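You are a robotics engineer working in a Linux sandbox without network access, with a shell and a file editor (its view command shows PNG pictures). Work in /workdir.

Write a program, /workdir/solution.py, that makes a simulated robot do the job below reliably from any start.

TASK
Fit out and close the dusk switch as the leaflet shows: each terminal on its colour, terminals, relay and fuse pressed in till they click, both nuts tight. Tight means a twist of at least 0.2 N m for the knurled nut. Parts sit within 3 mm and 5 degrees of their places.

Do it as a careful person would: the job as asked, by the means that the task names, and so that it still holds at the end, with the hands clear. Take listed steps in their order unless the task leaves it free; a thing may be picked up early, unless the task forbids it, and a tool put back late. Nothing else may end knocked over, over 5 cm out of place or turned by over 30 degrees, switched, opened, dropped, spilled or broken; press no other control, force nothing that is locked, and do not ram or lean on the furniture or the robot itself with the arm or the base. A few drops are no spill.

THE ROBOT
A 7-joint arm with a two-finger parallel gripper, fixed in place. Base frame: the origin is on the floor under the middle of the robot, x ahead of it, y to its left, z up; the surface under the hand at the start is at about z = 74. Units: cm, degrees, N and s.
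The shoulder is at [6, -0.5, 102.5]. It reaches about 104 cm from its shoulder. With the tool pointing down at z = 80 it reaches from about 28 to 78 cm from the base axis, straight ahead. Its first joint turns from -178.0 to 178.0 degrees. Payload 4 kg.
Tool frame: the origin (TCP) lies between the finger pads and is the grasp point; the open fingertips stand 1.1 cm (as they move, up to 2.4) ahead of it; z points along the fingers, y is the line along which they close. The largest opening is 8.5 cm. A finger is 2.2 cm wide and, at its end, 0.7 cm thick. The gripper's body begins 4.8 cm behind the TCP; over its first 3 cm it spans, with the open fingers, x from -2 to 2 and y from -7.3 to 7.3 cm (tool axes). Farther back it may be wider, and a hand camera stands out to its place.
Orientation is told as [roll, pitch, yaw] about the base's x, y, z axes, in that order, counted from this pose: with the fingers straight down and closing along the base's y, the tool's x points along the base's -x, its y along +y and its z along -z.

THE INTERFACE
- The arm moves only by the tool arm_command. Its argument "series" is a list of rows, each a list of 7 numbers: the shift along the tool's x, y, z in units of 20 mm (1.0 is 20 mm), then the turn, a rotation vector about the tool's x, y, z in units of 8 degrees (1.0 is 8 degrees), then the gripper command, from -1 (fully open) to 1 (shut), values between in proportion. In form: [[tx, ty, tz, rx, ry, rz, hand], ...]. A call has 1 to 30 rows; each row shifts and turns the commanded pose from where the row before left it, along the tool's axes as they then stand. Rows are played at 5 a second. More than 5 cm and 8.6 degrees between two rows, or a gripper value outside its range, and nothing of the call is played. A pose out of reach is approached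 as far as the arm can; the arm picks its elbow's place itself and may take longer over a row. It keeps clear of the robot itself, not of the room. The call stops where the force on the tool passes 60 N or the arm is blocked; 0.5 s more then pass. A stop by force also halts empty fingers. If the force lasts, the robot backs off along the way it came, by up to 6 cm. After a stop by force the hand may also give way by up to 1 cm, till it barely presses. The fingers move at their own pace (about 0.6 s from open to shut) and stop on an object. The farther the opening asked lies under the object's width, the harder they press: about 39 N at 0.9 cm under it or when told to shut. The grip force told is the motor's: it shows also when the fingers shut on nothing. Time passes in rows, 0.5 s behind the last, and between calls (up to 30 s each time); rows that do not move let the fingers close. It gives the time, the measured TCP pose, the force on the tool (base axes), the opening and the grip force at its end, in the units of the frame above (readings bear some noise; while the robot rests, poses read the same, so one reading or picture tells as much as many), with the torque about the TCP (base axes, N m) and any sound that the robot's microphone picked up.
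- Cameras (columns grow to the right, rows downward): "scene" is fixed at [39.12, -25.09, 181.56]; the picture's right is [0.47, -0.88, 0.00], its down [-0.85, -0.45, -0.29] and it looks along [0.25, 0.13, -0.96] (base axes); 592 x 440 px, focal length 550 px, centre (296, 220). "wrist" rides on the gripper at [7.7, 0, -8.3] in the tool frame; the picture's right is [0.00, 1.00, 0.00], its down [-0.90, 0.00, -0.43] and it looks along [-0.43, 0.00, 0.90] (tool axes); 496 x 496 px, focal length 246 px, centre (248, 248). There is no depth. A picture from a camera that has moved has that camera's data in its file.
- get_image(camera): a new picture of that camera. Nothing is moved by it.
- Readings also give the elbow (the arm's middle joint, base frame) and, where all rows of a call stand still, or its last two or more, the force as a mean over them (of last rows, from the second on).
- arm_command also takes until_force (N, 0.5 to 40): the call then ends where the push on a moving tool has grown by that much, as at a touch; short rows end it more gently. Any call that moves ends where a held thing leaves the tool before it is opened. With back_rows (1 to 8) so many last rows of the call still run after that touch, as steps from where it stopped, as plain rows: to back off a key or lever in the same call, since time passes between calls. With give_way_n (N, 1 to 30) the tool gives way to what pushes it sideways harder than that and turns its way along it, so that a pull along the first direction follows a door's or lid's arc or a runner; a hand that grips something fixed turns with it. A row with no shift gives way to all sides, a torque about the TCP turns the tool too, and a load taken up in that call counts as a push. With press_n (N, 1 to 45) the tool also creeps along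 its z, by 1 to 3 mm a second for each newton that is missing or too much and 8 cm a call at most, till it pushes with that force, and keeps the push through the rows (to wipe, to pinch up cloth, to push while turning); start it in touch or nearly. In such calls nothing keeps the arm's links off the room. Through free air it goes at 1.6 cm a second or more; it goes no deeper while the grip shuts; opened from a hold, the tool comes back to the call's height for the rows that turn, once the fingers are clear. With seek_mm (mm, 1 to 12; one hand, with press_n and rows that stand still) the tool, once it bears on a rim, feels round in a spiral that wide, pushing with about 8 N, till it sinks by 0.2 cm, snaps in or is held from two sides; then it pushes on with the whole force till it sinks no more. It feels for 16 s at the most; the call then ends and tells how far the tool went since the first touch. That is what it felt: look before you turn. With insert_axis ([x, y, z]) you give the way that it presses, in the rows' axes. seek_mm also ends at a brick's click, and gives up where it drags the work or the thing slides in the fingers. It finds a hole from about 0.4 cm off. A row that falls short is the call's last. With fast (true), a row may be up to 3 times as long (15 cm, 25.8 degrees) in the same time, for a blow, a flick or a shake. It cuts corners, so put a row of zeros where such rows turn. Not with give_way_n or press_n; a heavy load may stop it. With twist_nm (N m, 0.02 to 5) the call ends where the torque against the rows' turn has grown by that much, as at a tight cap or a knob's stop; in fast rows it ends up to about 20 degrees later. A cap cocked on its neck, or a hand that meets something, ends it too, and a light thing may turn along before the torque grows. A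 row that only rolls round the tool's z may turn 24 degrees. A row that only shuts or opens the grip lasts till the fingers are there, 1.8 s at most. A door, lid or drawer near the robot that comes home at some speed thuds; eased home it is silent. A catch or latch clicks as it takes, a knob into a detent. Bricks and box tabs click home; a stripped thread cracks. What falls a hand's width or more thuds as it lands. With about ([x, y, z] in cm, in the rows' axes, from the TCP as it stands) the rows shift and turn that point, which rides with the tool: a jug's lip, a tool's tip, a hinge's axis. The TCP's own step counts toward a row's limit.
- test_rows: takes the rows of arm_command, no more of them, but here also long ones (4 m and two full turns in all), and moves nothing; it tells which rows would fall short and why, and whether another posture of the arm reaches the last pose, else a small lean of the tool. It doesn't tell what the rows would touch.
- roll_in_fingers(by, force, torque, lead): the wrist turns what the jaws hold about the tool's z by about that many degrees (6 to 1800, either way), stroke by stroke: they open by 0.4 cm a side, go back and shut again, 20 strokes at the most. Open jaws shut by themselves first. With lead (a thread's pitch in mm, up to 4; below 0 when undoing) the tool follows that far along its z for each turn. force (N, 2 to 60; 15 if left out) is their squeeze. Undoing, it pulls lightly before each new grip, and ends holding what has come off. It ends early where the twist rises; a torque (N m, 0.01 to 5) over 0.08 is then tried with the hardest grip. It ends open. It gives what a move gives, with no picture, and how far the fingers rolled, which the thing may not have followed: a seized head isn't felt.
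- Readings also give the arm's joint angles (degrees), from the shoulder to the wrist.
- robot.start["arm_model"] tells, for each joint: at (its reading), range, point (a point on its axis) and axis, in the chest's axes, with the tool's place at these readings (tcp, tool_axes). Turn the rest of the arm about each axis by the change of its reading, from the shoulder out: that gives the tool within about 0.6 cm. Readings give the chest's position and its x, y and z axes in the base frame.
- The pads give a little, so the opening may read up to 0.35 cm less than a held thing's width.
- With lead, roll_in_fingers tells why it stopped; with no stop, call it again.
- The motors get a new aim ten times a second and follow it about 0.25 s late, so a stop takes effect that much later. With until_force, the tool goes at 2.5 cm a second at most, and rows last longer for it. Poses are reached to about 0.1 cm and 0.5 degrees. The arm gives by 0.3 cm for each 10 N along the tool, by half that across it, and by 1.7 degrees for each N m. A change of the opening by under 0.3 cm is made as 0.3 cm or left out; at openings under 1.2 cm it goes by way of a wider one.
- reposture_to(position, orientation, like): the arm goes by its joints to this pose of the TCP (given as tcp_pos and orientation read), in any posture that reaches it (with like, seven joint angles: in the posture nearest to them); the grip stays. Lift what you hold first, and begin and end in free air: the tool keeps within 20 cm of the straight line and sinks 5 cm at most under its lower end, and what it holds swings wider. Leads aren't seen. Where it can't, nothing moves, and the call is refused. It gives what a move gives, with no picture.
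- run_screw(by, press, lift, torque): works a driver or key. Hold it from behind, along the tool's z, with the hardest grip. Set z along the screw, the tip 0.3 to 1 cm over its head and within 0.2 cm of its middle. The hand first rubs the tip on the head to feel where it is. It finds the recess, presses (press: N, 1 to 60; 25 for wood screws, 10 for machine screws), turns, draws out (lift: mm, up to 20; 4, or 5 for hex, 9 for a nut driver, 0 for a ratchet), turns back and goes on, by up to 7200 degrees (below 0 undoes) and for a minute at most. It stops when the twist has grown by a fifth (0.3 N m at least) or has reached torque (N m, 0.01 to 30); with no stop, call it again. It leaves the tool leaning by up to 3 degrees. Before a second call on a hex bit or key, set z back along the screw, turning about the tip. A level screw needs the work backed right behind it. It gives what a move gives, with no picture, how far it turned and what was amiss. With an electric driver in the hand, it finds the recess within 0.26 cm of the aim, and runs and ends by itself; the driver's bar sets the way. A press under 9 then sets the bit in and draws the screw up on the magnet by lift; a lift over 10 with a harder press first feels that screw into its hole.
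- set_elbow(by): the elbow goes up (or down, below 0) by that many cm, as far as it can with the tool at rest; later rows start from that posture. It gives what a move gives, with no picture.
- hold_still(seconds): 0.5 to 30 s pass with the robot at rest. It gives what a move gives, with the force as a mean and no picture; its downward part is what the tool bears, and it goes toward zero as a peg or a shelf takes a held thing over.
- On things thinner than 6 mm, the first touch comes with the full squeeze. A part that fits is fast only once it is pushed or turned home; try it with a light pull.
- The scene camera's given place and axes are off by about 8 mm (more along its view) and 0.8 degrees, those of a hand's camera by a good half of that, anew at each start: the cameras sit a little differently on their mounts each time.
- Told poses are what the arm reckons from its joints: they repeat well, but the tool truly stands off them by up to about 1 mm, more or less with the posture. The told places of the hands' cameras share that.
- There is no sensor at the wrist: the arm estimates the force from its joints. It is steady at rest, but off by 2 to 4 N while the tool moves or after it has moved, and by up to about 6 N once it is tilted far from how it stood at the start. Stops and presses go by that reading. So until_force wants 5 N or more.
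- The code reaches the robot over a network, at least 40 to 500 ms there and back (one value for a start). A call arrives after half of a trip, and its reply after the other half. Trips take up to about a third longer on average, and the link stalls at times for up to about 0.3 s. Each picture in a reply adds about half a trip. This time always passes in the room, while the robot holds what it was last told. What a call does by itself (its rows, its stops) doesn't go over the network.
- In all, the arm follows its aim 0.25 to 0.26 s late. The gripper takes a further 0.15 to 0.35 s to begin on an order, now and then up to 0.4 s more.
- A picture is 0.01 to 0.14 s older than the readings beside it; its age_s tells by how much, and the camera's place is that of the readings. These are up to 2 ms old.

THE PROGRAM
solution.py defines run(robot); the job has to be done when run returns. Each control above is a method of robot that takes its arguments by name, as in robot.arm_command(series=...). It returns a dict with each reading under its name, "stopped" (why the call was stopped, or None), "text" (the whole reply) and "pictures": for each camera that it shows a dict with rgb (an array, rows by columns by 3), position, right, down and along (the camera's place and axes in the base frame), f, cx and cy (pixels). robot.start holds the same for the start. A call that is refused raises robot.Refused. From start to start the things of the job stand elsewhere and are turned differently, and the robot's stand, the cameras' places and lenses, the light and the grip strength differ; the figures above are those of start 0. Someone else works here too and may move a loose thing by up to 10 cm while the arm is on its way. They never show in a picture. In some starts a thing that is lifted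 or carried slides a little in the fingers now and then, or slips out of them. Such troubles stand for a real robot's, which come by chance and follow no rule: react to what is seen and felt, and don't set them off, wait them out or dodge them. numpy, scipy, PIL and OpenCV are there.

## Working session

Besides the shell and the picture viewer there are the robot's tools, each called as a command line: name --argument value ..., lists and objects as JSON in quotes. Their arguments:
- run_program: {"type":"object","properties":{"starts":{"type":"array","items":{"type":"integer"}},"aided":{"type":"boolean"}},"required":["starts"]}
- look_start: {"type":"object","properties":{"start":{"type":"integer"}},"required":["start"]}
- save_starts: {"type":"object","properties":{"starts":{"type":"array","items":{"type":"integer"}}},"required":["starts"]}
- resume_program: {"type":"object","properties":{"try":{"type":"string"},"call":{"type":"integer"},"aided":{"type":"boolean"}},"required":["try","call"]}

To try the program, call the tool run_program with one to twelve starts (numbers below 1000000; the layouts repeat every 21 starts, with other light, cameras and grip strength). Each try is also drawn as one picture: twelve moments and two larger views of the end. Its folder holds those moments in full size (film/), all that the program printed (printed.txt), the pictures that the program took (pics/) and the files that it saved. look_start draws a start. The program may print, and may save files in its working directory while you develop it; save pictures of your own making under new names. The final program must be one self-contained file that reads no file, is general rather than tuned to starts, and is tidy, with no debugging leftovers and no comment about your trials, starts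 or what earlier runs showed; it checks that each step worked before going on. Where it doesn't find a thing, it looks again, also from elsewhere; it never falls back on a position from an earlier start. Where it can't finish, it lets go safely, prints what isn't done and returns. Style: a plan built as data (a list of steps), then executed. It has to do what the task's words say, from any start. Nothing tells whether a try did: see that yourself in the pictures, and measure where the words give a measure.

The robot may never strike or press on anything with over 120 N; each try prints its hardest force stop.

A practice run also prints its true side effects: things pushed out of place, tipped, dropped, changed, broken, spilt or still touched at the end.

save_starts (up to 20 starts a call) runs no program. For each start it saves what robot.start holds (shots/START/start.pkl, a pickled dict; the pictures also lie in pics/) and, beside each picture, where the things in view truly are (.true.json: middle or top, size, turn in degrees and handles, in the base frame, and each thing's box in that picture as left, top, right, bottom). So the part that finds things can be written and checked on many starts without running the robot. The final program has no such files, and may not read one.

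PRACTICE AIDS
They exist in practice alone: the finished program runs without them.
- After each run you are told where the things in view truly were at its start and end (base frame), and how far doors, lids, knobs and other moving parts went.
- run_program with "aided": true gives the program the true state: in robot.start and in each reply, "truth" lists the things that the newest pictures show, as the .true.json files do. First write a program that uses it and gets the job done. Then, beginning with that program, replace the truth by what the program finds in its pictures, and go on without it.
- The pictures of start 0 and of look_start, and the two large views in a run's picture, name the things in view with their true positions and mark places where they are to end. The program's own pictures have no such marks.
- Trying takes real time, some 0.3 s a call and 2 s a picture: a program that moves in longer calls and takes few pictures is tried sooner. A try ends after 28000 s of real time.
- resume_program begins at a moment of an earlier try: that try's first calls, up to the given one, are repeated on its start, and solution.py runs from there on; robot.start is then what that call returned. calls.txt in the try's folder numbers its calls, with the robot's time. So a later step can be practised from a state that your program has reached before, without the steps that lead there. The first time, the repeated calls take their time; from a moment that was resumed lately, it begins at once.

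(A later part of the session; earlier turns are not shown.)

```bash
cd /workdir; cat src/e_find.py src/f_scout.py
```

```text
# ----------------------------------------------------------------------------- finding things in pictures
GRID = 0.4
GRID_POINTS = np.stack(np.meshgrid(np.arange(24, 104, GRID), np.arange(-90, 56, GRID), [0.0], indexing='ij'), -1)[:, :, 0]
FACES = (np.eye(4), turn(X, 90), turn(Y, 90))
CUBE_TURNS = [pose(R) for R in Rotation.create_group('O').as_matrix()]


def top_view(views, colour, height, blockers=()):
    """A map of one colour on a level plane, as the mean over the pictures; NaN where none shows the place."""
    points = GRID_POINTS + height * Z
    total, count = np.zeros((2, *points.shape[:2]))
    for view in views:
        pixels = view.pixels(points)
        steep = view.eye[2] - height > 0.5 * np.linalg.norm(points - view.eye, axis=2)
        seen = view.shows(pixels) & steep
        for thing in blockers:
            seen &= sample(shadow(view, thing.shape.corners, thing.pose), pixels, cv2.INTER_NEAREST) == 0
        total += sample(view.tint(colour), pixels) * seen
        count += seen
    return np.where(count > 0, total / np.maximum(count, 1), np.nan)


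def shadow(view, corners, T):
    """The mask of a convex thing in a picture."""
    mask = np.zeros_like(view.free)
    points = apply(T, corners)
    points = points[apply(inv(view.pose), points)[:, 2] > 1]
    if len(points):
        cv2.fillConvexPoly(mask, cv2.convexHull(np.round(8 * view.pixels(points)).astype(np.int32)), 1, shift=3)
    return mask


def peaks(field, apart, least):
    """Grid indices of the highest local maxima of a map."""
    found = np.argwhere((field == ndimage.maximum_filter(field, int(2 * apart / GRID) | 1)) & (field > least))
    kept = []
    for index in sorted(map(tuple, found), key=lambda index: -field[index]):
        if all(np.hypot(*np.subtract(index, other)) * GRID > apart for other in kept):
            kept.append(index)
    return kept


def find_rectangles(field, size, count=3):
    """Places and yaws at which a rectangle of that size stands out most from a map."""
    field = np.nan_to_num(field, nan=-0.3).astype(np.float32)
    reach = int((np.hypot(*size) / 2 + 2.5) / GRID)
    u, v = np.mgrid[-reach:reach + 1, -reach:reach + 1] * GRID
    yaws, scores = np.arange(0, 180, 4), []
    for c, s in zip(np.cos(np.radians(yaws)), np.sin(np.radians(yaws))):
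        outside = np.maximum(np.abs(c * u + s * v) - size[0] / 2, np.abs(c * v - s * u) - size[1] / 2)
        inner, ring = outside < 0, (outside > 0) & (outside < 2)
        kernel = (inner / inner.sum() - ring / ring.sum()).astype(np.float32)
        scores.append(cv2.filter2D(field, -1, kernel, borderType=cv2.BORDER_REPLICATE))
    best, which = np.max(scores, axis=0), np.argmax(scores, axis=0)
    return [(*GRID_POINTS[index][:2], yaws[which[index]]) for index in peaks(best, 3, 0.5)[:count]]


def best_fit(shape, guesses, views, freedom=FLAT, blockers=()):
    """The best borne out of the poses fitted from several guesses, and its support."""
    fits = [fit_edges(shape, T, views, freedom, (9, 7, 5, 4, 3, 2, 2, 1.5), blockers) for T in guesses]
    return max(((edge_support(shape, T, views, blockers), T) for T in fits), key=itemgetter(0), default=(0, None))


def find_leaflet(views):
    """How well the leaflet is borne out and its pose, by its pale sheet, which faces the robot and leans back."""
    across, up = (g.ravel() for g in np.meshgrid(np.linspace(-23.5, 23.5, 29), np.linspace(-3.6, 21, 12)))
    inside = (np.abs(across) < 21) & (up > 0)
    weights = np.where(inside, 1 / inside.sum(), -1 / (~inside).sum())
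    places = np.array(list(itertools.product(np.arange(60, 102, 1.5), np.arange(-60, 30, 1.5), [TABLE + 0.1])))
    guesses = []
    for yaw in range(-110, -69, 5):
        stance = turn(Z, yaw) @ turn(X, -30)
        spots = places[:, None] + apply(stance, np.outer(across, X) + np.outer(up, Z))
        scores = sum(sample(view.tint('pale'), view.pixels(spots)) @ weights for view in views) / len(views)
        guesses.append((scores.max(), shift(places[scores.argmax()]) @ stance))
    return best_fit(LEAFLET, [T for _, T in sorted(guesses, key=itemgetter(0))[-3:]], views, (3, 3, 1, 0.03, 0.03, 0.5))


def find_blobs(views, colour, world):
    """Spots on the table where a small thing of that colour may lie, the likeliest first."""
    heights, fields = TABLE + np.array([0.9, 1.7, 2.5]), []
    blockers = [thing for thing in world.others() if thing.name in ('case', 'lid', 'leaflet')]
    for height in heights:
        seen = top_view(views, colour, height, blockers)
        here = ndimage.gaussian_filter(np.nan_to_num(seen, nan=-1), 0.45 / GRID)
        around = ndimage.gaussian_filter(np.nan_to_num(seen, nan=0), 3 / GRID)
        fields.append((here - 2 * np.maximum(around + 0.6, 0)) - 9 * ~world.at_work(GRID_POINTS))
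    return [GRID_POINTS[index] + heights[np.argmax(fields, axis=0)[index]] * Z
            for index in peaks(np.max(fields, axis=0), 1.6, -0.7)]


def coverage(kind, rotations, places, views, colour):
    """For many poses: the body's area in the pictures that has the colour, less the area that hasn't."""
    points, normals = kind.skin
    points = np.einsum('nij,mj->nmi', rotations, points) + places[:, None]
    total = 0
    for view in views:
        facing = np.maximum(unit(view.eye - places[0]) @ rotations @ normals.T, 0)
        total = total + (sample(view.tint(colour), view.pixels(points)) * facing).sum(1)
    return total / len(views)


def rough_pose(kind, spot, views, colour, face, leaning, seed):
    """A random search for the pose in which the body covers most of its colour, lying on a face or leaning."""
    rng, count = np.random.default_rng(seed), 600
    give = np.array([leaning, leaning, 1])
    rotations = (Rotation.from_rotvec(rng.normal(size=(count, 3)) * give * (0.4, 0.4, 0)).as_matrix()
                 @ spin(Z, rng.uniform(0, 2 * np.pi, count)) @ face[:3, :3])
    places = spot + rng.normal(size=(count, 3)) * (0.4, 0.4, 0.6)
    for spread in (0.3, 0.22, 0.16, 0.11, 0.08):
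        best = np.argsort(-coverage(kind, rotations, places, views, colour))[:25]
        parents = np.r_[best, rng.choice(best, 225)]
        noise = rng.normal(size=(250, 6)) * spread * (np.arange(250) >= 25)[:, None]
        rotations = Rotation.from_rotvec(noise[:, 3:] * give).as_matrix() @ rotations[parents]
        places = places[parents] + noise[:, :3]
    best = coverage(kind, rotations, places, views, colour).argmax()
    return pose(rotations[best], places[best])


def colour_support(kind, T, views, colour):
    """How well the body's outline parts the colour from its surroundings (-1 to 1)."""
    corners, scores = outline(kind.body)[:, 0], []
    for view in views:
        inside = shadow(view, corners, T) & view.free
        ring = shadow(view, corners * (1 + 0.4 / kind.body[3:6]), T) & view.free & ~inside
        if inside.sum() > 20 and ring.sum() > 20:
            scores.append((view.tint(colour)[inside > 0].mean() - view.tint(colour)[ring > 0].mean()) / 2)
    return np.mean(scores) if scores else -1


def skin_support(kind, T, views, colour, blockers):
    """How much of the colour the pictures show on that part of the body which nothing hides (-1 to 1)."""
    points, normals = apply(T, kind.skin[0]), kind.skin[1] @ T[:3, :3].T
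    tints = [sample(view.tint(colour), view.pixels(points)[None])[0] for view in views]
    areas = [np.maximum(normals @ unit(view.eye - T[:3, 3]), 0) * in_sight(view, points, blockers) for view in views]
    return np.vdot(tints, areas) / max(np.sum(areas), 1)


def laid_level(kind, T, world):
    """The pose nearest to T in which the part rests squarely on the table or a board."""
    T = turn_onto(T, Z)
    return shift(0, 0, world.ground(T[:3, 3]) - apply(T, kind.shape.corners)[:, 2].min()) @ T


def refit(kind, colour, guess, views, world, ignore=(), freedom=FREE):
    """How well the pictures bear out a part near a guessed pose (about 1 when right), and its fitted pose."""
    blockers = [thing for thing in world.others(*ignore) if thing.name not in ('leaflet', 'closing board')
                and np.linalg.norm(thing.pose[:3, 3] - guess[:3, 3]) < thing.shape.radius + 10]
    T = fit_edges(kind.shape, guess, views, freedom, (5, 4, 3, 2, 1.5), blockers)
    floating = abs(world.clearance(kind.shape, T, ignore))
    if world.over_case(T[:3, 3]):
        coloured = min(0.35, 0.25 + 0.5 * skin_support(kind, T, views, colour, blockers))
    else:
        coloured = 0.6 * colour_support(kind, T, views, colour)
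    return 0.8 * edge_support(kind.shape, T, views, blockers) + coloured - 0.3 * np.clip(floating - 0.2, 0, 1), T


def prefer_level(kind, colour, found, views, world, ignore=()):
    """A found merit and pose, or those of the level pose next to it if the pictures bear that out as well."""
    merit, T = found
    if gap(T, turn_onto(T, Z))[1] < 14:
        level = max((refit(kind, colour, guess, views, world, ignore, LEVEL) for guess in
                     (turn_onto(T, Z), laid_level(kind, T, world))), key=itemgetter(0))
        if level[0] > merit - 0.04:
            return level
    return found


def locate(kind, colour, spot, views, world, ignore=()):
    """Like refit for a part in any pose near a spot; also tells the lead over the best other way round."""
    fits, rng = [], np.random.default_rng(0)

    def fit(guess, level):
        fits.append(refit(kind, colour, laid_level(kind, guess, world) if level else guess, views, world, ignore))
        return fits[-1]

    for seed, level in enumerate((True, False) * 2):
        _, rough = max((fit(rough_pose(kind, spot, views, colour, face, not level, seed), level) for face in FACES),
                       key=itemgetter(0))
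        guesses = []
        for T in (rough @ cube for cube in CUBE_TURNS):
            if not any(kind.same(T, other, 1, 20) for other in guesses):
                guesses.append(T)
        cover = coverage(kind, np.array(guesses)[:, :3, :3], np.array(guesses)[:, :3, 3], views, colour)
        for T in itertools.compress(guesses, cover >= cover.max() - 0.5 * abs(cover.max())):
            fit(T, level)
        for _ in range(8):
            merit, T = max(fits, key=itemgetter(0))
            if 0.45 < merit < 0.9:
                fit(nudge(T, rng.normal(size=6) * (0.25, 0.25, 0.15, 0.1, 0.1, 0.2)), level)
        merit, T = max(fits, key=itemgetter(0))
        if merit > (0.95 if seed else 1.05) or merit < 0.25:
            break
    lead = merit - max([m for m, other in fits if not kind.same(T, other, 1, 30)], default=0)
    return *prefer_level(kind, colour, (merit, T), views, world, ignore), lead
# ----------------------------------------------------------------------------- looking around
LEVEL_ROLLS = (-20, 0, 20, 160, 180, 200)
CLOSE_SIDES = ((180, 30), (65, 30), (295, 30), (0, 30), (125, 45), (235, 45), (180, 5))
BOARDS = {'electrics board': ELECTRICS_BOARD, 'closing board': CLOSING_BOARD}


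class Scout:
    """Finds the things of the job with the hand camera and keeps the world up to date."""

    def __init__(self, arm):
        self.arm, self.world = arm, arm.world
        self.fitted = {}
        self.bays = {}

    def pictures(self, *looks):
        return [view for view in (self.arm.look(*look) for look in looks) if view]

    def missing(self):
        return [part for part in PARTS.values() if part.name not in self.world.things]

    def mark_fitted(self, part, seat):
        self.fitted[part.name] = seat
        self.world.put(part.name, part.kind.shape, self.world.things['case'].pose @ seat)

    def still_there(self, name, views):
        """Whether a large thing stands where it was; it is struck from the world if not."""
        thing = self.world.things.get(name)
        if thing:
            support, T = best_fit(thing.shape, [thing.pose], views, blockers=self.world.others(name))
            if support > 0.35 and np.less(gap(T, thing.pose), (0.8, 3)).all():
                return True
            del self.world.things[name]
        return False

    def find_case(self):
        """Finds the leaflet and the case from afar, then measures the case from close by."""
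        for y in (-12, 10, -34):
            views = self.pictures(((66, y, TABLE), 180, 28, 46, LEVEL_ROLLS), ((78, y, TABLE), 180, 42, 46, LEVEL_ROLLS))
            if not self.bays and views:
                self.arm.camera.balance(views[0], GRID_POINTS[20:130:3, ::3].reshape(-1, 3) + TABLE * Z)
            support, T = find_leaflet(views)
            if support > 0.4:
                self.world.put('leaflet', LEAFLET, T)
            pale = top_view(views[:1], 'pale', TABLE + 1.5, self.world.others(*PARTS, *BOARDS))
            guesses = [flat_pose(x, y, TABLE, yaw + quarter) for x, y, yaw in find_rectangles(pale, (17, 13.6))
                       for quarter in (0, 90, 180, 270)]
            support, T = best_fit(CASE, guesses, views[:1])
            if support > 0.35 and self.measure_case(T):
                return
        raise Trouble("the case wasn't found")

    def measure_case(self, T):
        """Fits the case and the camera's seat to pictures from four sides, and reads the bays' colours."""
        self.world.put('case', CASE, T)
        self.world.middle = T[:3, 3]
        views = self.pictures(*((T[:3, 3] + 2 * Z, bearing, slant, 22, (roll - 20, roll, roll + 20))
                                for bearing, slant, roll in ((180, 30, 300), (90, 22, 40), (0, 10, 130), (270, 22, 220))))
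        seat = self.arm.camera.seat
        T = fit_edges(CASE, T, views, (3, 3, 0.05, 0, 0, 0.5), (14, 12, 10, 8, 6, 4, 3, 2, 2, 1.5), calibrate=not self.bays)
        if len(views) < 3 or edge_support(CASE, T, views) < 0.45:
            self.arm.camera.seat = seat
            del self.world.things['case']
            return False
        self.world.put('case', CASE, T)
        for name, seat in self.fitted.items():
            self.mark_fitted(PARTS[name], seat)
        if not self.bays:
            self.arm.camera.balance(views[2], apply(T, np.r_[circle(0, 0, 11, 0), circle(0, 0, 12, 0)][:, 0]))
            self.bays = max((dict(zip(order, BAYS_X)) for order in itertools.permutations(('yellow', 'black', 'red'))),
                            key=lambda bays: sum(self.mark_support(colour, x, views) for colour, x in bays.items()))
        return True

    def mark_support(self, colour, x, views):
        """How much of a colour the floor shows on both sides of a bay."""
        case = self.world.things['case']
        points = apply(case.pose, [(x + dx, y, FLOOR + 0.05) for dx in (-0.3, 0, 0.3) for y in (-2.5, -2.2, 2.2, 2.5)])
        return sum(sample(view.tint(colour), view.pixels(points)[None])[0] @ in_sight(view, points, [case]) for view in views)

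    def find_lid(self, views):
        pale = top_view(views, 'pale', TABLE + 3.4, self.world.others(*PARTS, *BOARDS))
        for x, y, yaw in find_rectangles(pale, (14, 9)):
            support, T = best_fit(LID, [flat_pose(x, y, TABLE + z, yaw) for z in (0, BOARD_TOP)], views, (3, 3, 0.5, 0.02, 0.02, 0.5))
            if support > 0.4:
                self.world.put('lid', LID, T)
                if self.inspect(PARTS['lid']):
                    return

    def find_boards(self, views):
        places = find_rectangles(top_view(views, 'board', TABLE + BOARD_TOP, self.world.others(*PARTS, *BOARDS)), (22, 28), 4)
        for name, shape in BOARDS.items():
            if name not in self.world.things:
                taken = [self.world.things[other].pose[:2, 3] for other in BOARDS if other in self.world.things]
                guesses = [flat_pose(x, y, TABLE, yaw + half) for x, y, yaw in places for half in (0, 180)
                           if all(np.linalg.norm(other - (x, y)) > 20 for other in taken)]
                support, T = best_fit(shape, guesses, views, blockers=self.world.others())
                if support > 0.45:
                    self.world.put(name, shape, T)

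    def close_ups(self, spot, distance=17):
        """Pictures of a spot from one side after another."""
        for bearing, slant in CLOSE_SIDES:
            view = self.arm.look(spot, heading(spot) + bearing, slant, distance)
            if view and in_sight(view, spot[None] + 0.5 * Z, self.world.others(*PARTS.keys() - {'lid'}, 'lid'))[0]:
                yield view

    def inspect(self, part):
        """Measures a part anew from close by; it is struck from the world if it isn't near its last place."""
        guess, kind, views = self.world.things[part.name].pose, part.kind, []
        middle = apply(guess, kind.body[:3])
        for view in self.close_ups(middle, 14 + 2 * kind.body[3:6].max()):
            views.append(view)
            if len(views) >= 2:
                found = refit(kind, part.colour, guess, views, self.world, [part.name])
                merit, T = prefer_level(kind, part.colour, found, views, self.world, [part.name])
                if merit > (0.72 if self.world.over_case(middle) else 0.85) and kind.same(T, guess, 1, 15):
                    self.world.put(part.name, kind.shape, T, views)
                    return True
            if len(views) >= 3:
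                break
        del self.world.things[part.name]
        return part.name != 'lid' and self.identify(part.colour, middle, views) and part.name in self.world.things

    def identify(self, colour, spot, views=()):
        """Looks which missing part of that colour lies at a spot, and puts it into the world."""
        wanted = {part.kind: part for part in reversed(self.missing()) if part.colour == colour}
        views, more = list(views), self.close_ups(spot)
        merit = 0
        while view := next(more, None):
            views.append(view)
            if len(views) >= 3:
                (merit, T, lead), kind = max(((locate(kind, colour, spot, views, self.world), kind) for kind in wanted),
                                             key=lambda found: found[0][0])
                if merit < 0.6 or (merit > 0.85 and lead > 0.06) or len(views) >= 6:
                    break
        if merit < 0.78 or any(np.linalg.norm(thing.pose[:3, 3] - T[:3, 3]) < 1 for thing in self.world.others()):
            return False
        self.world.put(wanted[kind].name, kind.shape, T, views)
        return True

    def seems_gone(self, part, views):
        """Whether the pictures that show a small part's place show nothing of its colour there."""
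        points = apply(self.world.things[part.name].pose, part.kind.skin[0] * 0.7)
        shown = [sample(view.tint(part.colour), view.pixels(points)[None]).mean() for view in views
                 if in_sight(view, points[::20], self.world.others(part.name)).all()]
        return bool(shown) and max(shown) < -0.4

    def search_rounds(self):
        """Looks at the table: on both sides of the case first, then from other sides and farther off."""
        centre = self.world.things['case'].pose[:3, 3]
        yield [(centre + (2, y, 0), bearing, 14, 36, rolls) for y in (25, -25)
               for bearing, rolls in ((200, (80, 90, 100)), (160, (260, 270, 280)))]
        yield [(centre + (x, y, 0), bearing, 25, 30) for x, y, bearing in ((2, 25, 130), (-16, 0, 90), (2, -25, 230))]
        yield [(centre + (x, y, 0), 180 + 2 * y, 20, 30) for x in (-15, 12) for y in (40, 14, -14, -40)]

    def survey(self):
        """Makes sure that the world knows where everything is."""
        if 'case' not in self.world.things:
            self.find_case()
        for looks in self.search_rounds():
            views = self.pictures(*looks)
            if 'lid' not in self.fitted and not self.still_there('lid', views):
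                self.find_lid(views)
            if not all([self.still_there(name, views) for name in BOARDS]):
                self.find_boards(views)
            for part in PARTS.values():
                if part.name in self.world.things.keys() - {'lid', *self.fitted} and self.seems_gone(part, views):
                    self.inspect(part)
            for colour in dict.fromkeys(part.colour for part in self.missing() if part.name != 'lid'):
                for spot in find_blobs(views, colour, self.world)[:6]:
                    known = [apply(inv(thing.pose), spot) for thing in self.world.others() if thing.name in PARTS]
                    if any(part.colour == colour for part in self.missing()) and all(np.linalg.norm(p) > 1.6 for p in known):
                        self.identify(colour, spot)
            if not self.missing():
                return
```

```bash
cd /workdir; cat src/g_plan.py src/h_job.py src/i_run.py
```

```text
# ----------------------------------------------------------------------------- choosing grasps
# Play on each side of the open fingers and room around the hand, the most generous first.
MARGINS = ((0.6, 0.4), (0.45, 0.25), (0.3, 0.12), (0.2, 0.08))
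STEEPEST = 66
EASY = 2.5


@dataclass
class Move:
    """Takes a part by a grasp (the tool's pose in its frame) to a goal, with the openings before and after.

    A final move ends in the part's seat. A pinch holds the part anyhow, and only serves to fetch it.
    """
    grasp: np.ndarray
    width: float
    opening: float
    release: float
    goal: np.ndarray
    final: bool = False
    pinch: bool = False


def way_up(tool):
    """The steepest way up that stays between the fingers."""
    return unit(Z - tool[2, 1] * tool[:3, 1])


def hover_over(tool):
    """The pose from which the hand comes to a grasp, with the part in the camera's sight."""
    return shift(3 * way_up(tool)) @ tool @ shift(0, 0, -2.5)


def pinches(kind, T):
    """Tool poses that close on a part from any side, with their widths; the squarest and deepest first."""
    middle, found = apply(T, kind.body[:3]), []
    points = apply(T, kind.shape.probes) - middle
    for yaw, roll, pitch in itertools.product(range(0, 360, 10), (0, -5, 5, -10, 10, -16, 16, -24, 24), (0, -20, 20, -40, 40)):
        aim = turn(Z, yaw) @ DOWN @ turn(X, roll) @ turn(Y, pitch)
        across, along = (points[np.abs(points @ aim[:3, 0]) < 1.3] @ aim[:3, 1:3]).T
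        width, askew = np.ptp(across), np.arccos(min(1, np.abs(aim[:3, 1] @ T[:3, :3]).max()))
        first_touch = max(along[across < across.min() + 0.3].min(), along[across > across.max() - 0.3].min())
        for overlap in (1.2, 0.8, 0.55, 0.3):
            reach = shift(0, across.min() + width / 2, first_touch + overlap - fingertip(width))
            found.append((3 * askew - 0.6 * overlap + abs(pitch) / 100, shift(middle) @ aim @ reach, width))
    return [pinch[1:] for pinch in sorted(found, key=itemgetter(0))]


class Planner:
    """Finds the next move that brings a part nearer to its seat: to it, onto its feet, or to a better place."""

    def __init__(self, arm):
        self.kinematics, self.world = arm.kinematics, arm.world
        self.failed_grips = []
        self.known_fits, self.spots = {}, []

    def next_move(self, part, seats):
        T = self.world.things[part.name].pose
        self.prepare(part, T)
        stands = self.stands(part)
        at_seat = next((margin for margin in MARGINS
                        if any(self.transfer(part, seat, [seat], margin, margin, final=True) for seat in seats[:2])), None)
        if not at_seat:
            raise Trouble(f"the hand has no room at the {part.name}'s place")
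        for margin in MARGINS[:-1]:
            def seating(start):
                return self.transfer(part, start, seats, margin, at_seat, final=True)

            def standing(start):
                return self.transfer(part, start, stands, margin, margin, seating)

            moves = itertools.chain((way(T) for way in (seating, standing)),
                                    (self.transfer(part, T, beds, margin, margin, standing) for beds in self.beds(part, T)))
            if move := next(filter(None, moves), None):
                return move
        return self.fetch(part, T)

    def prepare(self, part, T):
        """Forgets what was worked out for an earlier state of the table, and chooses free spots near the part."""
        places = np.array([(x, self.world.middle[1] + y, TABLE) for x in range(33, 60, 3) for y in range(-39, 40, 3)])
        clear = np.min([thing.shape.distance(apply(inv(thing.pose), places + Z)) for thing in self.world.others(part.name)], 0)
        merit = (np.minimum(clear - part.kind.shape.high[:2].max(), 8) - 0.03 * np.linalg.norm(places - T[:3, 3], axis=1)
                 - 0.2 * np.abs(np.linalg.norm(places[:, :2], axis=1) - 48))
        self.known_fits, self.spots = {}, []
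        for spot in places[np.argsort(-merit)]:
            if len(self.spots) < 4 and all(np.linalg.norm(spot - other) > 9 for other in self.spots):
                self.spots.append(spot)

    def effort(self, tool):
        return self.kinematics.effort(shift(3 * Z) @ hover_over(tool), tool)

    def put_down(self, part, goals, grasp, width):
        """The goal at which the hand can most easily let go of a part held by that grasp, or None."""
        ranked = sorted((self.effort(goal @ grasp) + (lean(goal @ grasp @ DOWN) / 45) ** 2 + k / 100, k) for k, goal in enumerate(goals))
        return next((goals[k] for cost, k in ranked if cost < 2 * EASY and self.hand_fits(part, goals[k] @ grasp, width, MARGINS[2])), None)

    def fetch(self, part, T):
        """A move that pinches a part which can't be grasped squarely, and puts it down at a free spot as it lies."""
        goals = self.rests(part, pose(T[:3, :3]), range(0, 360, 30))
        for (tool, width), margin in ((pinch, margin) for margin in MARGINS[1::2] for pinch in pinches(part.kind, T)):
            if self.can_grip(part, tool, width, margin):
                goal = self.put_down(part, goals, inv(T) @ tool, width)
                if goal is not None:
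                    return Move(inv(T) @ tool, width, width + 2 * margin[0], width + 0.6, goal, pinch=True)
        raise Trouble(f'there is no way to grip the {part.name}')

    def aside(self, part, T, grasp, width):
        """A move that puts a held part down on the table, on whichever side suits the hand."""
        self.prepare(part, T)
        goals = [] if part.kind is FUSE_KIND else self.stands(part)
        goals += [*itertools.chain(*self.beds(part, T)), *self.rests(part, pose(T[:3, :3]), range(0, 360, 45))]
        goal = self.put_down(part, goals, grasp, width)
        if goal is None:
            raise Trouble(f'there is no place to put the {part.name} down')
        return Move(grasp, width, width + 0.6, width + 0.6, goal, pinch=True)

    def rests(self, part, stance, yaws):
        """Poses in which the part rests on the free spots, turned by yaws from the robot's line of sight."""
        height = -apply(stance, part.kind.shape.corners)[:, 2].min()
        poses = [shift(spot + height * Z) @ turn(Z, heading(spot) + yaw) @ stance for spot in self.spots for yaw in yaws]
        return [T for T in poses if self.world.clearance(part.kind.shape, shift(Z) @ T, [part.name]) > 0.9]

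    def stands(self, part):
        """Poses in which the part stands upright; the fuse does so only in the board's slot."""
        if part.kind is FUSE_KIND:
            board = self.world.things.get('electrics board')
            return [board.pose @ FUSE_POCKET @ twin for twin in part.kind.twins] if board else []
        return self.rests(part, np.eye(4), range(0, 360, 30))

    def beds(self, part, T):
        """For each side that the part can lie on, its present one first: poses with its top to the left or right."""
        for side in sorted(part.kind.sides, key=lambda side: -T[2, :3] @ side):
            top = unit(Z - side[2] * side)
            yield self.rests(part, pose(np.array([top, np.cross(side, top), side])), (100, -100, 125, -125, 75, -75))

    def candidates(self, part, start, goal, final):
        """Indices of the grasps that keep the hand over the table at both poses, the most promising first."""
        grasps = part.kind.grasps
        cost = -grasps.firmness
        for T, steepest in ((start, STEEPEST), (goal, 1 if final else STEEPEST)):
            rows = T[2] @ grasps.tools
            leans = np.degrees(np.arccos(np.clip(-rows[:, 2], -1, 1)))
            floor = max(apply(T, part.kind.shape.corners)[:, 2].min(), TABLE)
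            allowed = leans < steepest
            for width in np.unique(grasps.widths):
                these = allowed & (grasps.widths == width)
                allowed[these] = (rows[these, :3] @ hand_shape(round(width, 1)).corners.T).min(1) + rows[these, 3] > floor + 0.13
            cost = np.where(allowed, cost + 0.25 * (leans / 60) ** 2, np.inf)
        return np.argsort(cost)[:np.isfinite(cost).sum()]

    def hand_fits(self, part, tool, width, margin):
        """Whether the hand, shut on the part and open, has room at a pose and on its way there."""
        key = (tool.tobytes(), margin)
        if key not in self.known_fits:
            play, room = margin
            raised, hover = shift(room * way_up(tool)) @ tool, hover_over(tool)
            places = [(raised, room), (tool, 0.08)] + [(shift(k * (hover - raised)[:3, 3]) @ raised, room) for k in (0.3, 0.6, 1)]
            self.known_fits[key] = all(self.world.clearance(hand_shape(round(opening, 1)), T, [part.name], least) >= least
                                       for T, least in places for opening in (width + 2 * play, width))
        return self.known_fits[key]

    def can_grip(self, part, tool, width, margin):
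        return (not any(np.less(gap(tool, failed), (1, 12)).all() for failed in self.failed_grips)
                and self.effort(tool) < EASY and self.hand_fits(part, tool, width, margin))

    def transfer(self, part, start, goals, margin, goal_margin, onward=None, final=False):
        """The best move from a pose to one of some goals that all have the same side up, or None."""
        grasps = part.kind.grasps
        efforts, prospects = {}, {}

        def effort(k, tool):
            key = (k, *np.round(tool[:3, :3], 2).ravel())
            if key not in efforts:
                efforts[key] = self.effort(tool)
            return efforts[key]

        def has_prospects(k):
            if k not in prospects:
                prospects[k] = onward is None or onward(goals[k]) is not None
            return prospects[k]

        for index in self.candidates(part, start, goals[0], final)[:2500] if goals else ():
            grasp, width = grasps.tools[index], grasps.widths[index]
            if effort(None, start @ grasp) > EASY or not self.can_grip(part, start @ grasp, width, margin):
                continue
            ranked = sorted((effort(k, goal @ grasp) + gap(start, goal)[1] / 500 + k / 100, k) for k, goal in enumerate(goals))
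            for k in (k for cost, k in ranked if cost < EASY + 0.5 and prospects.get(k, True)):
                if self.hand_fits(part, goals[k] @ grasp, width, goal_margin) and has_prospects(k):
                    return Move(grasp, width, width + 2 * margin[0], width + 2 * goal_margin[0], goals[k], final)
        return None
# ----------------------------------------------------------------------------- handling the parts
# Ways to fit a held part: the handicap of each, its freedom in the tool's axes and how far it looks for edges.
HELD_FITS = ((0, (0.1, 0.03, 0.02, 0.01, 0.04, 0.02), (2, 1.5, 1.5)),
             (0.04, (0.3, 0.03, 0.02, 0.01, 0.15, 0.02), (5, 4, 3, 2, 1.5)),
             (0.14, (0.3, 0.03, 0.3, 0.01, 0.15, 0.02), (5, 4, 3, 2, 1.5)),
             (0.14, (0.5, 0.03, 0.5, 0.01, 0.3, 0.02), (12, 9, 7, 5, 4, 3, 2, 1.5)))


class Hand:
    """Picks parts up, carries them under the camera's eye and puts them down."""

    def __init__(self, arm, planner):
        self.arm, self.world, self.planner = arm, arm.world, planner

    def pick(self, part, move):
        """Takes the part by the planned grasp, after a last look from right over it, and lifts it."""
        arm, thing = self.arm, self.world.things[part.name]
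        tool = thing.pose @ move.grasp
        arm.travel(shift(3 * Z) @ hover_over(tool), tool)
        arm.grip(move.opening)
        arm.settle(hover_over(tool), 0.2)
        view = arm.picture()
        if colour_support(part.kind, thing.pose, [view], part.colour) < 0.25:
            raise Trouble(f"the {part.name} isn't where it was")
        freedom = LEVEL if is_level(thing.pose) else FREE
        T = fit_edges(part.kind.shape, thing.pose, [*thing.views[-3:], view], freedom, (2, 1.5), self.world.others(part.name))
        tool = T @ move.grasp
        if not arm.line(shift(0.4 * way_up(tool)) @ tool, until_force=14):
            raise Trouble(f'the hand met something on its way to the {part.name}')
        arm.settle(tool)
        arm.grip(move.width - 1)
        held = inv(arm.tool) @ T
        held[1, 3] = inv(move.grasp)[1, 3]
        arm.load = Thing(part.name, part.kind.shape, held)
        del self.world.things[part.name]
        self.check_hold(part, move)
        if part.kind is FUSE_KIND and lean(T) < 60:
            self.work_loose(part, move)
        arm.line(shift(6 * way_up(tool)) @ tool, 1.2)
        self.check_hold(part, move)
        if move.final:
            self.sight(part, None)

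    def work_loose(self, part, move):
        """Lifts the fuse a little and rocks it for as long as the board, whose walls its blades can pinch, hangs on it."""
        arm, board = self.arm, self.world.things['electrics board']
        gripped, foot = arm.tool, arm.tool @ arm.load.pose @ shift(0, 0, part.kind.shape.low[2] + 0.5)
        lifted = shift(1.6 * Z)
        arm.line(lifted @ gripped, 0.4)
        for _ in range(5):
            support, T = best_fit(board.shape, [board.pose], [arm.picture()], blockers=self.world.others(board.name))
            if support > 0.45:
                board.pose = T
                return
            for angle in (12, -12, 12, -12, 0):
                arm.line(lifted @ foot @ turn(X, angle) @ inv(foot) @ gripped)
        arm.line(gripped, 0.4, until_force=8)
        self.let_go(part, move)
        raise Trouble(f'the {part.name} is stuck to the board')

    def check_hold(self, part, move):
        if not -0.45 < self.arm.opening - move.width < 0.25:
            raise Trouble(f"the {part.name} isn't held as it should be")

    def sight(self, part, host):
        """Measures how the part sits in the hand and, in the same picture, where its host stands."""
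        arm, shape = self.arm, part.kind.shape
        view, tool = arm.picture(), arm.tool
        fits = [(handicap, fit_edges(shape, tool @ arm.load.pose, [view], freedom, reaches, axes=tool[:3, :3]))
                for handicap, freedom, reaches in HELD_FITS]
        _, T = max(fits, key=lambda fit: edge_support(shape, fit[1], [view]) - fit[0])
        arm.load.pose = inv(tool) @ T
        if host:
            host = self.world.things[host]
            blockers = [Thing(part.name, shape, T), *self.world.others(host.name)]
            host.pose = fit_edges(host.shape, host.pose, [view], (0.3, 0.3, 0.03, 0, 0, 0.02), (4, 3, 2, 1.5), blockers)

    def carry(self, move, height):
        tool = move.goal @ inv(self.arm.load.pose)
        self.arm.travel(shift((height + 4) * Z) @ tool, tool)

    def align(self, part, move, host, height):
        """Brings the part to that height over its goal, which goes with its host; gives the tool's pose at the goal."""
        arm = self.arm
        local = inv(self.world.things[host].pose) @ move.goal if host else move.goal
        for rise in (1, 0, 0, 0):
            self.check_hold(part, move)
            arm.settle(shift((height + rise) * Z) @ move.goal @ inv(arm.load.pose), 0.1 if rise else 0.03, 1.2)
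            self.sight(part, host)
            move.goal = self.world.things[host].pose @ local if host else local
            off = gap(arm.tool @ arm.load.pose, shift((height + rise) * Z) @ move.goal)
            if np.less(off, (0.06, 1) if host else (0.3, 3)).all() and not (rise and host):
                break
        tool = move.goal @ inv(arm.load.pose)
        arm.settle(shift(height * Z) @ tool, 0.03, 1.2)
        return tool

    def height_over(self, goal):
        """How far the held part is above its goal."""
        return (self.arm.tool @ self.arm.load.pose - goal)[2, 3]

    def insert(self, part, move, host):
        """Carries the part to its goal on the host and lets it enter there, feeling for the opening if need be."""
        arm, entry = self.arm, part.kind.entry
        self.carry(move, entry + 0.4)
        for _ in range(3):
            arm.heard = ''
            arm.line(self.align(part, move, host, entry + 0.4), 0.15, until_force=8)
            if self.height_over(move.goal) > entry - 0.35:
                arm.rest(2, press_n=12, seek_mm=3, insert_axis=(-Z @ arm.tool[:3, :3]).tolist())
            self.check_hold(part, move)
            if arm.clicked or self.height_over(move.goal) < entry - 0.35:
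                return
            arm.rise(1.5)
        raise Trouble(f"the {part.name} doesn't enter its place")

    def let_go(self, part, move):
        arm = self.arm
        self.world.put(part.name, part.kind.shape, arm.tool @ arm.load.pose)
        arm.grip(move.release)
        arm.load = None
        arm.line(hover_over(arm.tool), 1.0)

    def set_down(self, part, move):
        """Puts the part down on the table, or the fuse into the board's slot."""
        if part.kind is FUSE_KIND and lean(move.goal) < 1:
            self.insert(part, move, 'electrics board')
        else:
            self.carry(move, 0.8)
            self.arm.line(shift(-0.1 * Z) @ self.align(part, move, None, 0.8), 0.15, until_force=7)
        self.let_go(part, move)

    def press(self, part, forces, is_home):
        """Presses on the top of a part that stands in its seat, with the shut fingers."""
        arm, T = self.arm, self.world.things[part.name].pose
        top = flat_pose(*apply(T, part.kind.shape.high[2] * Z), heading(T[:3, 0]))
        tools = [top @ turn(Z, yaw) @ DOWN @ shift(0, 0, -fingertip(0)) for yaw in range(0, 360, 90)]
        tool = min(tools, key=lambda T: arm.kinematics.effort(T) - 10 * arm.clearance(T, 0, [part.name], 0.6))
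        arm.travel(shift(6 * Z) @ tool, tool)
        arm.grip(0)
        arm.settle(shift(0.5 * Z) @ tool)
        arm.line(shift(-1.2 * Z) @ tool, 0.2, until_force=8)
        arm.push(forces, is_home)
        arm.rise(6)
        arm.grip(4)

    def recover(self):
        """After a trouble: frees the hand, putting down what it still holds, and rises clear of everything."""
        arm = self.arm
        if arm.load and arm.opening < arm.asked + 0.4:
            arm.load = None
        if not arm.load and arm.clearance(arm.tool) < 0.5:
            arm.grip(max(arm.opening, arm.asked) + 0.5)
        arm.rise(max(0, TABLE + 14 - arm.tool[2, 3]))
        if arm.load:
            part = PARTS[arm.load.name]
            self.set_down(part, self.planner.aside(part, inv(arm.load.pose), arm.opening))
        arm.grip(4)
# ----------------------------------------------------------------------------- the plan and its execution
ATTEMPTS = 3
THREAD_PITCH = 1.0
TIGHT = 0.35


@dataclass
class Step:
    """Brings a part to its seat, a pose in the case's frame, and makes it fast there by a method of Job."""
    part: Part
    seat: np.ndarray
    fasten: object


class Job:
    """Carries out the steps, each of which checks its own result."""

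    def __init__(self, robot):
        self.world = World()
        self.arm = Arm(robot, self.world)
        self.scout = Scout(self.arm)
        self.planner = Planner(self.arm)
        self.hand = Hand(self.arm, self.planner)

    def place_of(self, step):
        return self.world.things['case'].pose @ step.seat

    def bring(self, step):
        """Regrasps the part till it can be brought to its seat, and lets it enter there; gives that last move."""
        part = step.part
        for _ in range(6):
            if part.name not in self.world.things or not self.scout.inspect(part):
                raise Trouble(f"the {part.name} isn't where it was")
            move = self.planner.next_move(part, [self.place_of(step) @ twin for twin in part.kind.twins])
            self.hand.pick(part, move)
            if move.final:
                self.hand.insert(part, move, 'case')
                return move
            self.hand.set_down(part, move)
        raise Trouble(f"the {part.name} can't be turned upright")

    def click_in(self, step, move):
        arm = self.arm
        arm.push((15, 22, 30), lambda: arm.clicked)
        self.hand.let_go(step.part, move)
        if not arm.clicked:
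            self.hand.press(step.part, (25, 35, 45), lambda: arm.clicked)
        if not arm.clicked:
            raise Trouble(f"the {step.part.name} didn't click")

    def slide_in(self, step, move):
        self.arm.push((10, 16, 24), lambda: self.hand.height_over(move.goal) < 0.12)
        self.hand.let_go(step.part, move)
        self.check_seat(step)

    def screw_on(self, step, move):
        arm = self.arm
        for _ in range(4):
            arm.call('roll_in_fingers', by=1800, force=15, torque=TIGHT, lead=THREAD_PITCH)
        self.hand.let_go(step.part, move)
        self.check_seat(step)

    def check_seat(self, step):
        part = step.part
        if not self.scout.inspect(part) or not part.kind.same(self.world.things[part.name].pose, self.place_of(step), 0.25, 4):
            raise Trouble(f"the {part.name} isn't in its place")

    def do(self, step):
        step.fasten(self, step, self.bring(step))
        self.scout.mark_fitted(step.part, step.seat)

    def persist(self, action):
        """Tries an action till it works, with a new look round after each trouble; tells whether it worked."""
        for attempt in range(ATTEMPTS):
            try:
                if attempt:
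                    self.hand.recover()
                    self.scout.survey()
                action()
                return True
            except Trouble as trouble:
                print(f'Trouble: {trouble}')
        return False

    def withdraw(self):
        for action in (self.hand.recover, self.arm.go_home):
            with contextlib.suppress(Trouble):
                action()


def make_plan(bays):
    """The leaflet's steps; the middle terminal goes first, as the fingers wouldn't fit between the other two."""
    terminals = sorted(bays.items(), key=lambda bay: abs(bay[1] - BAYS_X[1]))
    return [
        *(Step(PARTS[f'{colour} terminal'], shift(x, 0, 3.1), Job.click_in) for colour, x in terminals),
        Step(PARTS['relay'], shift(*RELAY_XY, 4.18), Job.click_in),
        Step(PARTS['fuse'], shift(*FUSE_XY, 3.88), Job.click_in),
        Step(PARTS['first grommet'], shift(NOTCH_X, 0, 2.95), Job.slide_in),
        Step(PARTS['second grommet'], shift(-NOTCH_X, 0, 2.95), Job.slide_in),
        Step(PARTS['lid'], shift(0, 0, WALL_TOP), Job.slide_in),
        Step(PARTS['first nut'], shift(0, STUD_Y, 7.75), Job.screw_on),
        Step(PARTS['second nut'], shift(0, -STUD_Y, 7.75), Job.screw_on),
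    ]


def run(robot):
    job = Job(robot)
    job.arm.go_home()
    if job.persist(job.scout.survey):
        for step in make_plan(job.scout.bays):
            if not job.persist(functools.partial(job.do, step)):
                break
    job.withdraw()
    undone = [name for name in PARTS if name not in job.scout.fitted]
    print('Not fitted: ' + ', '.join(undone) if undone else 'The dusk switch is fitted out and closed.')
```

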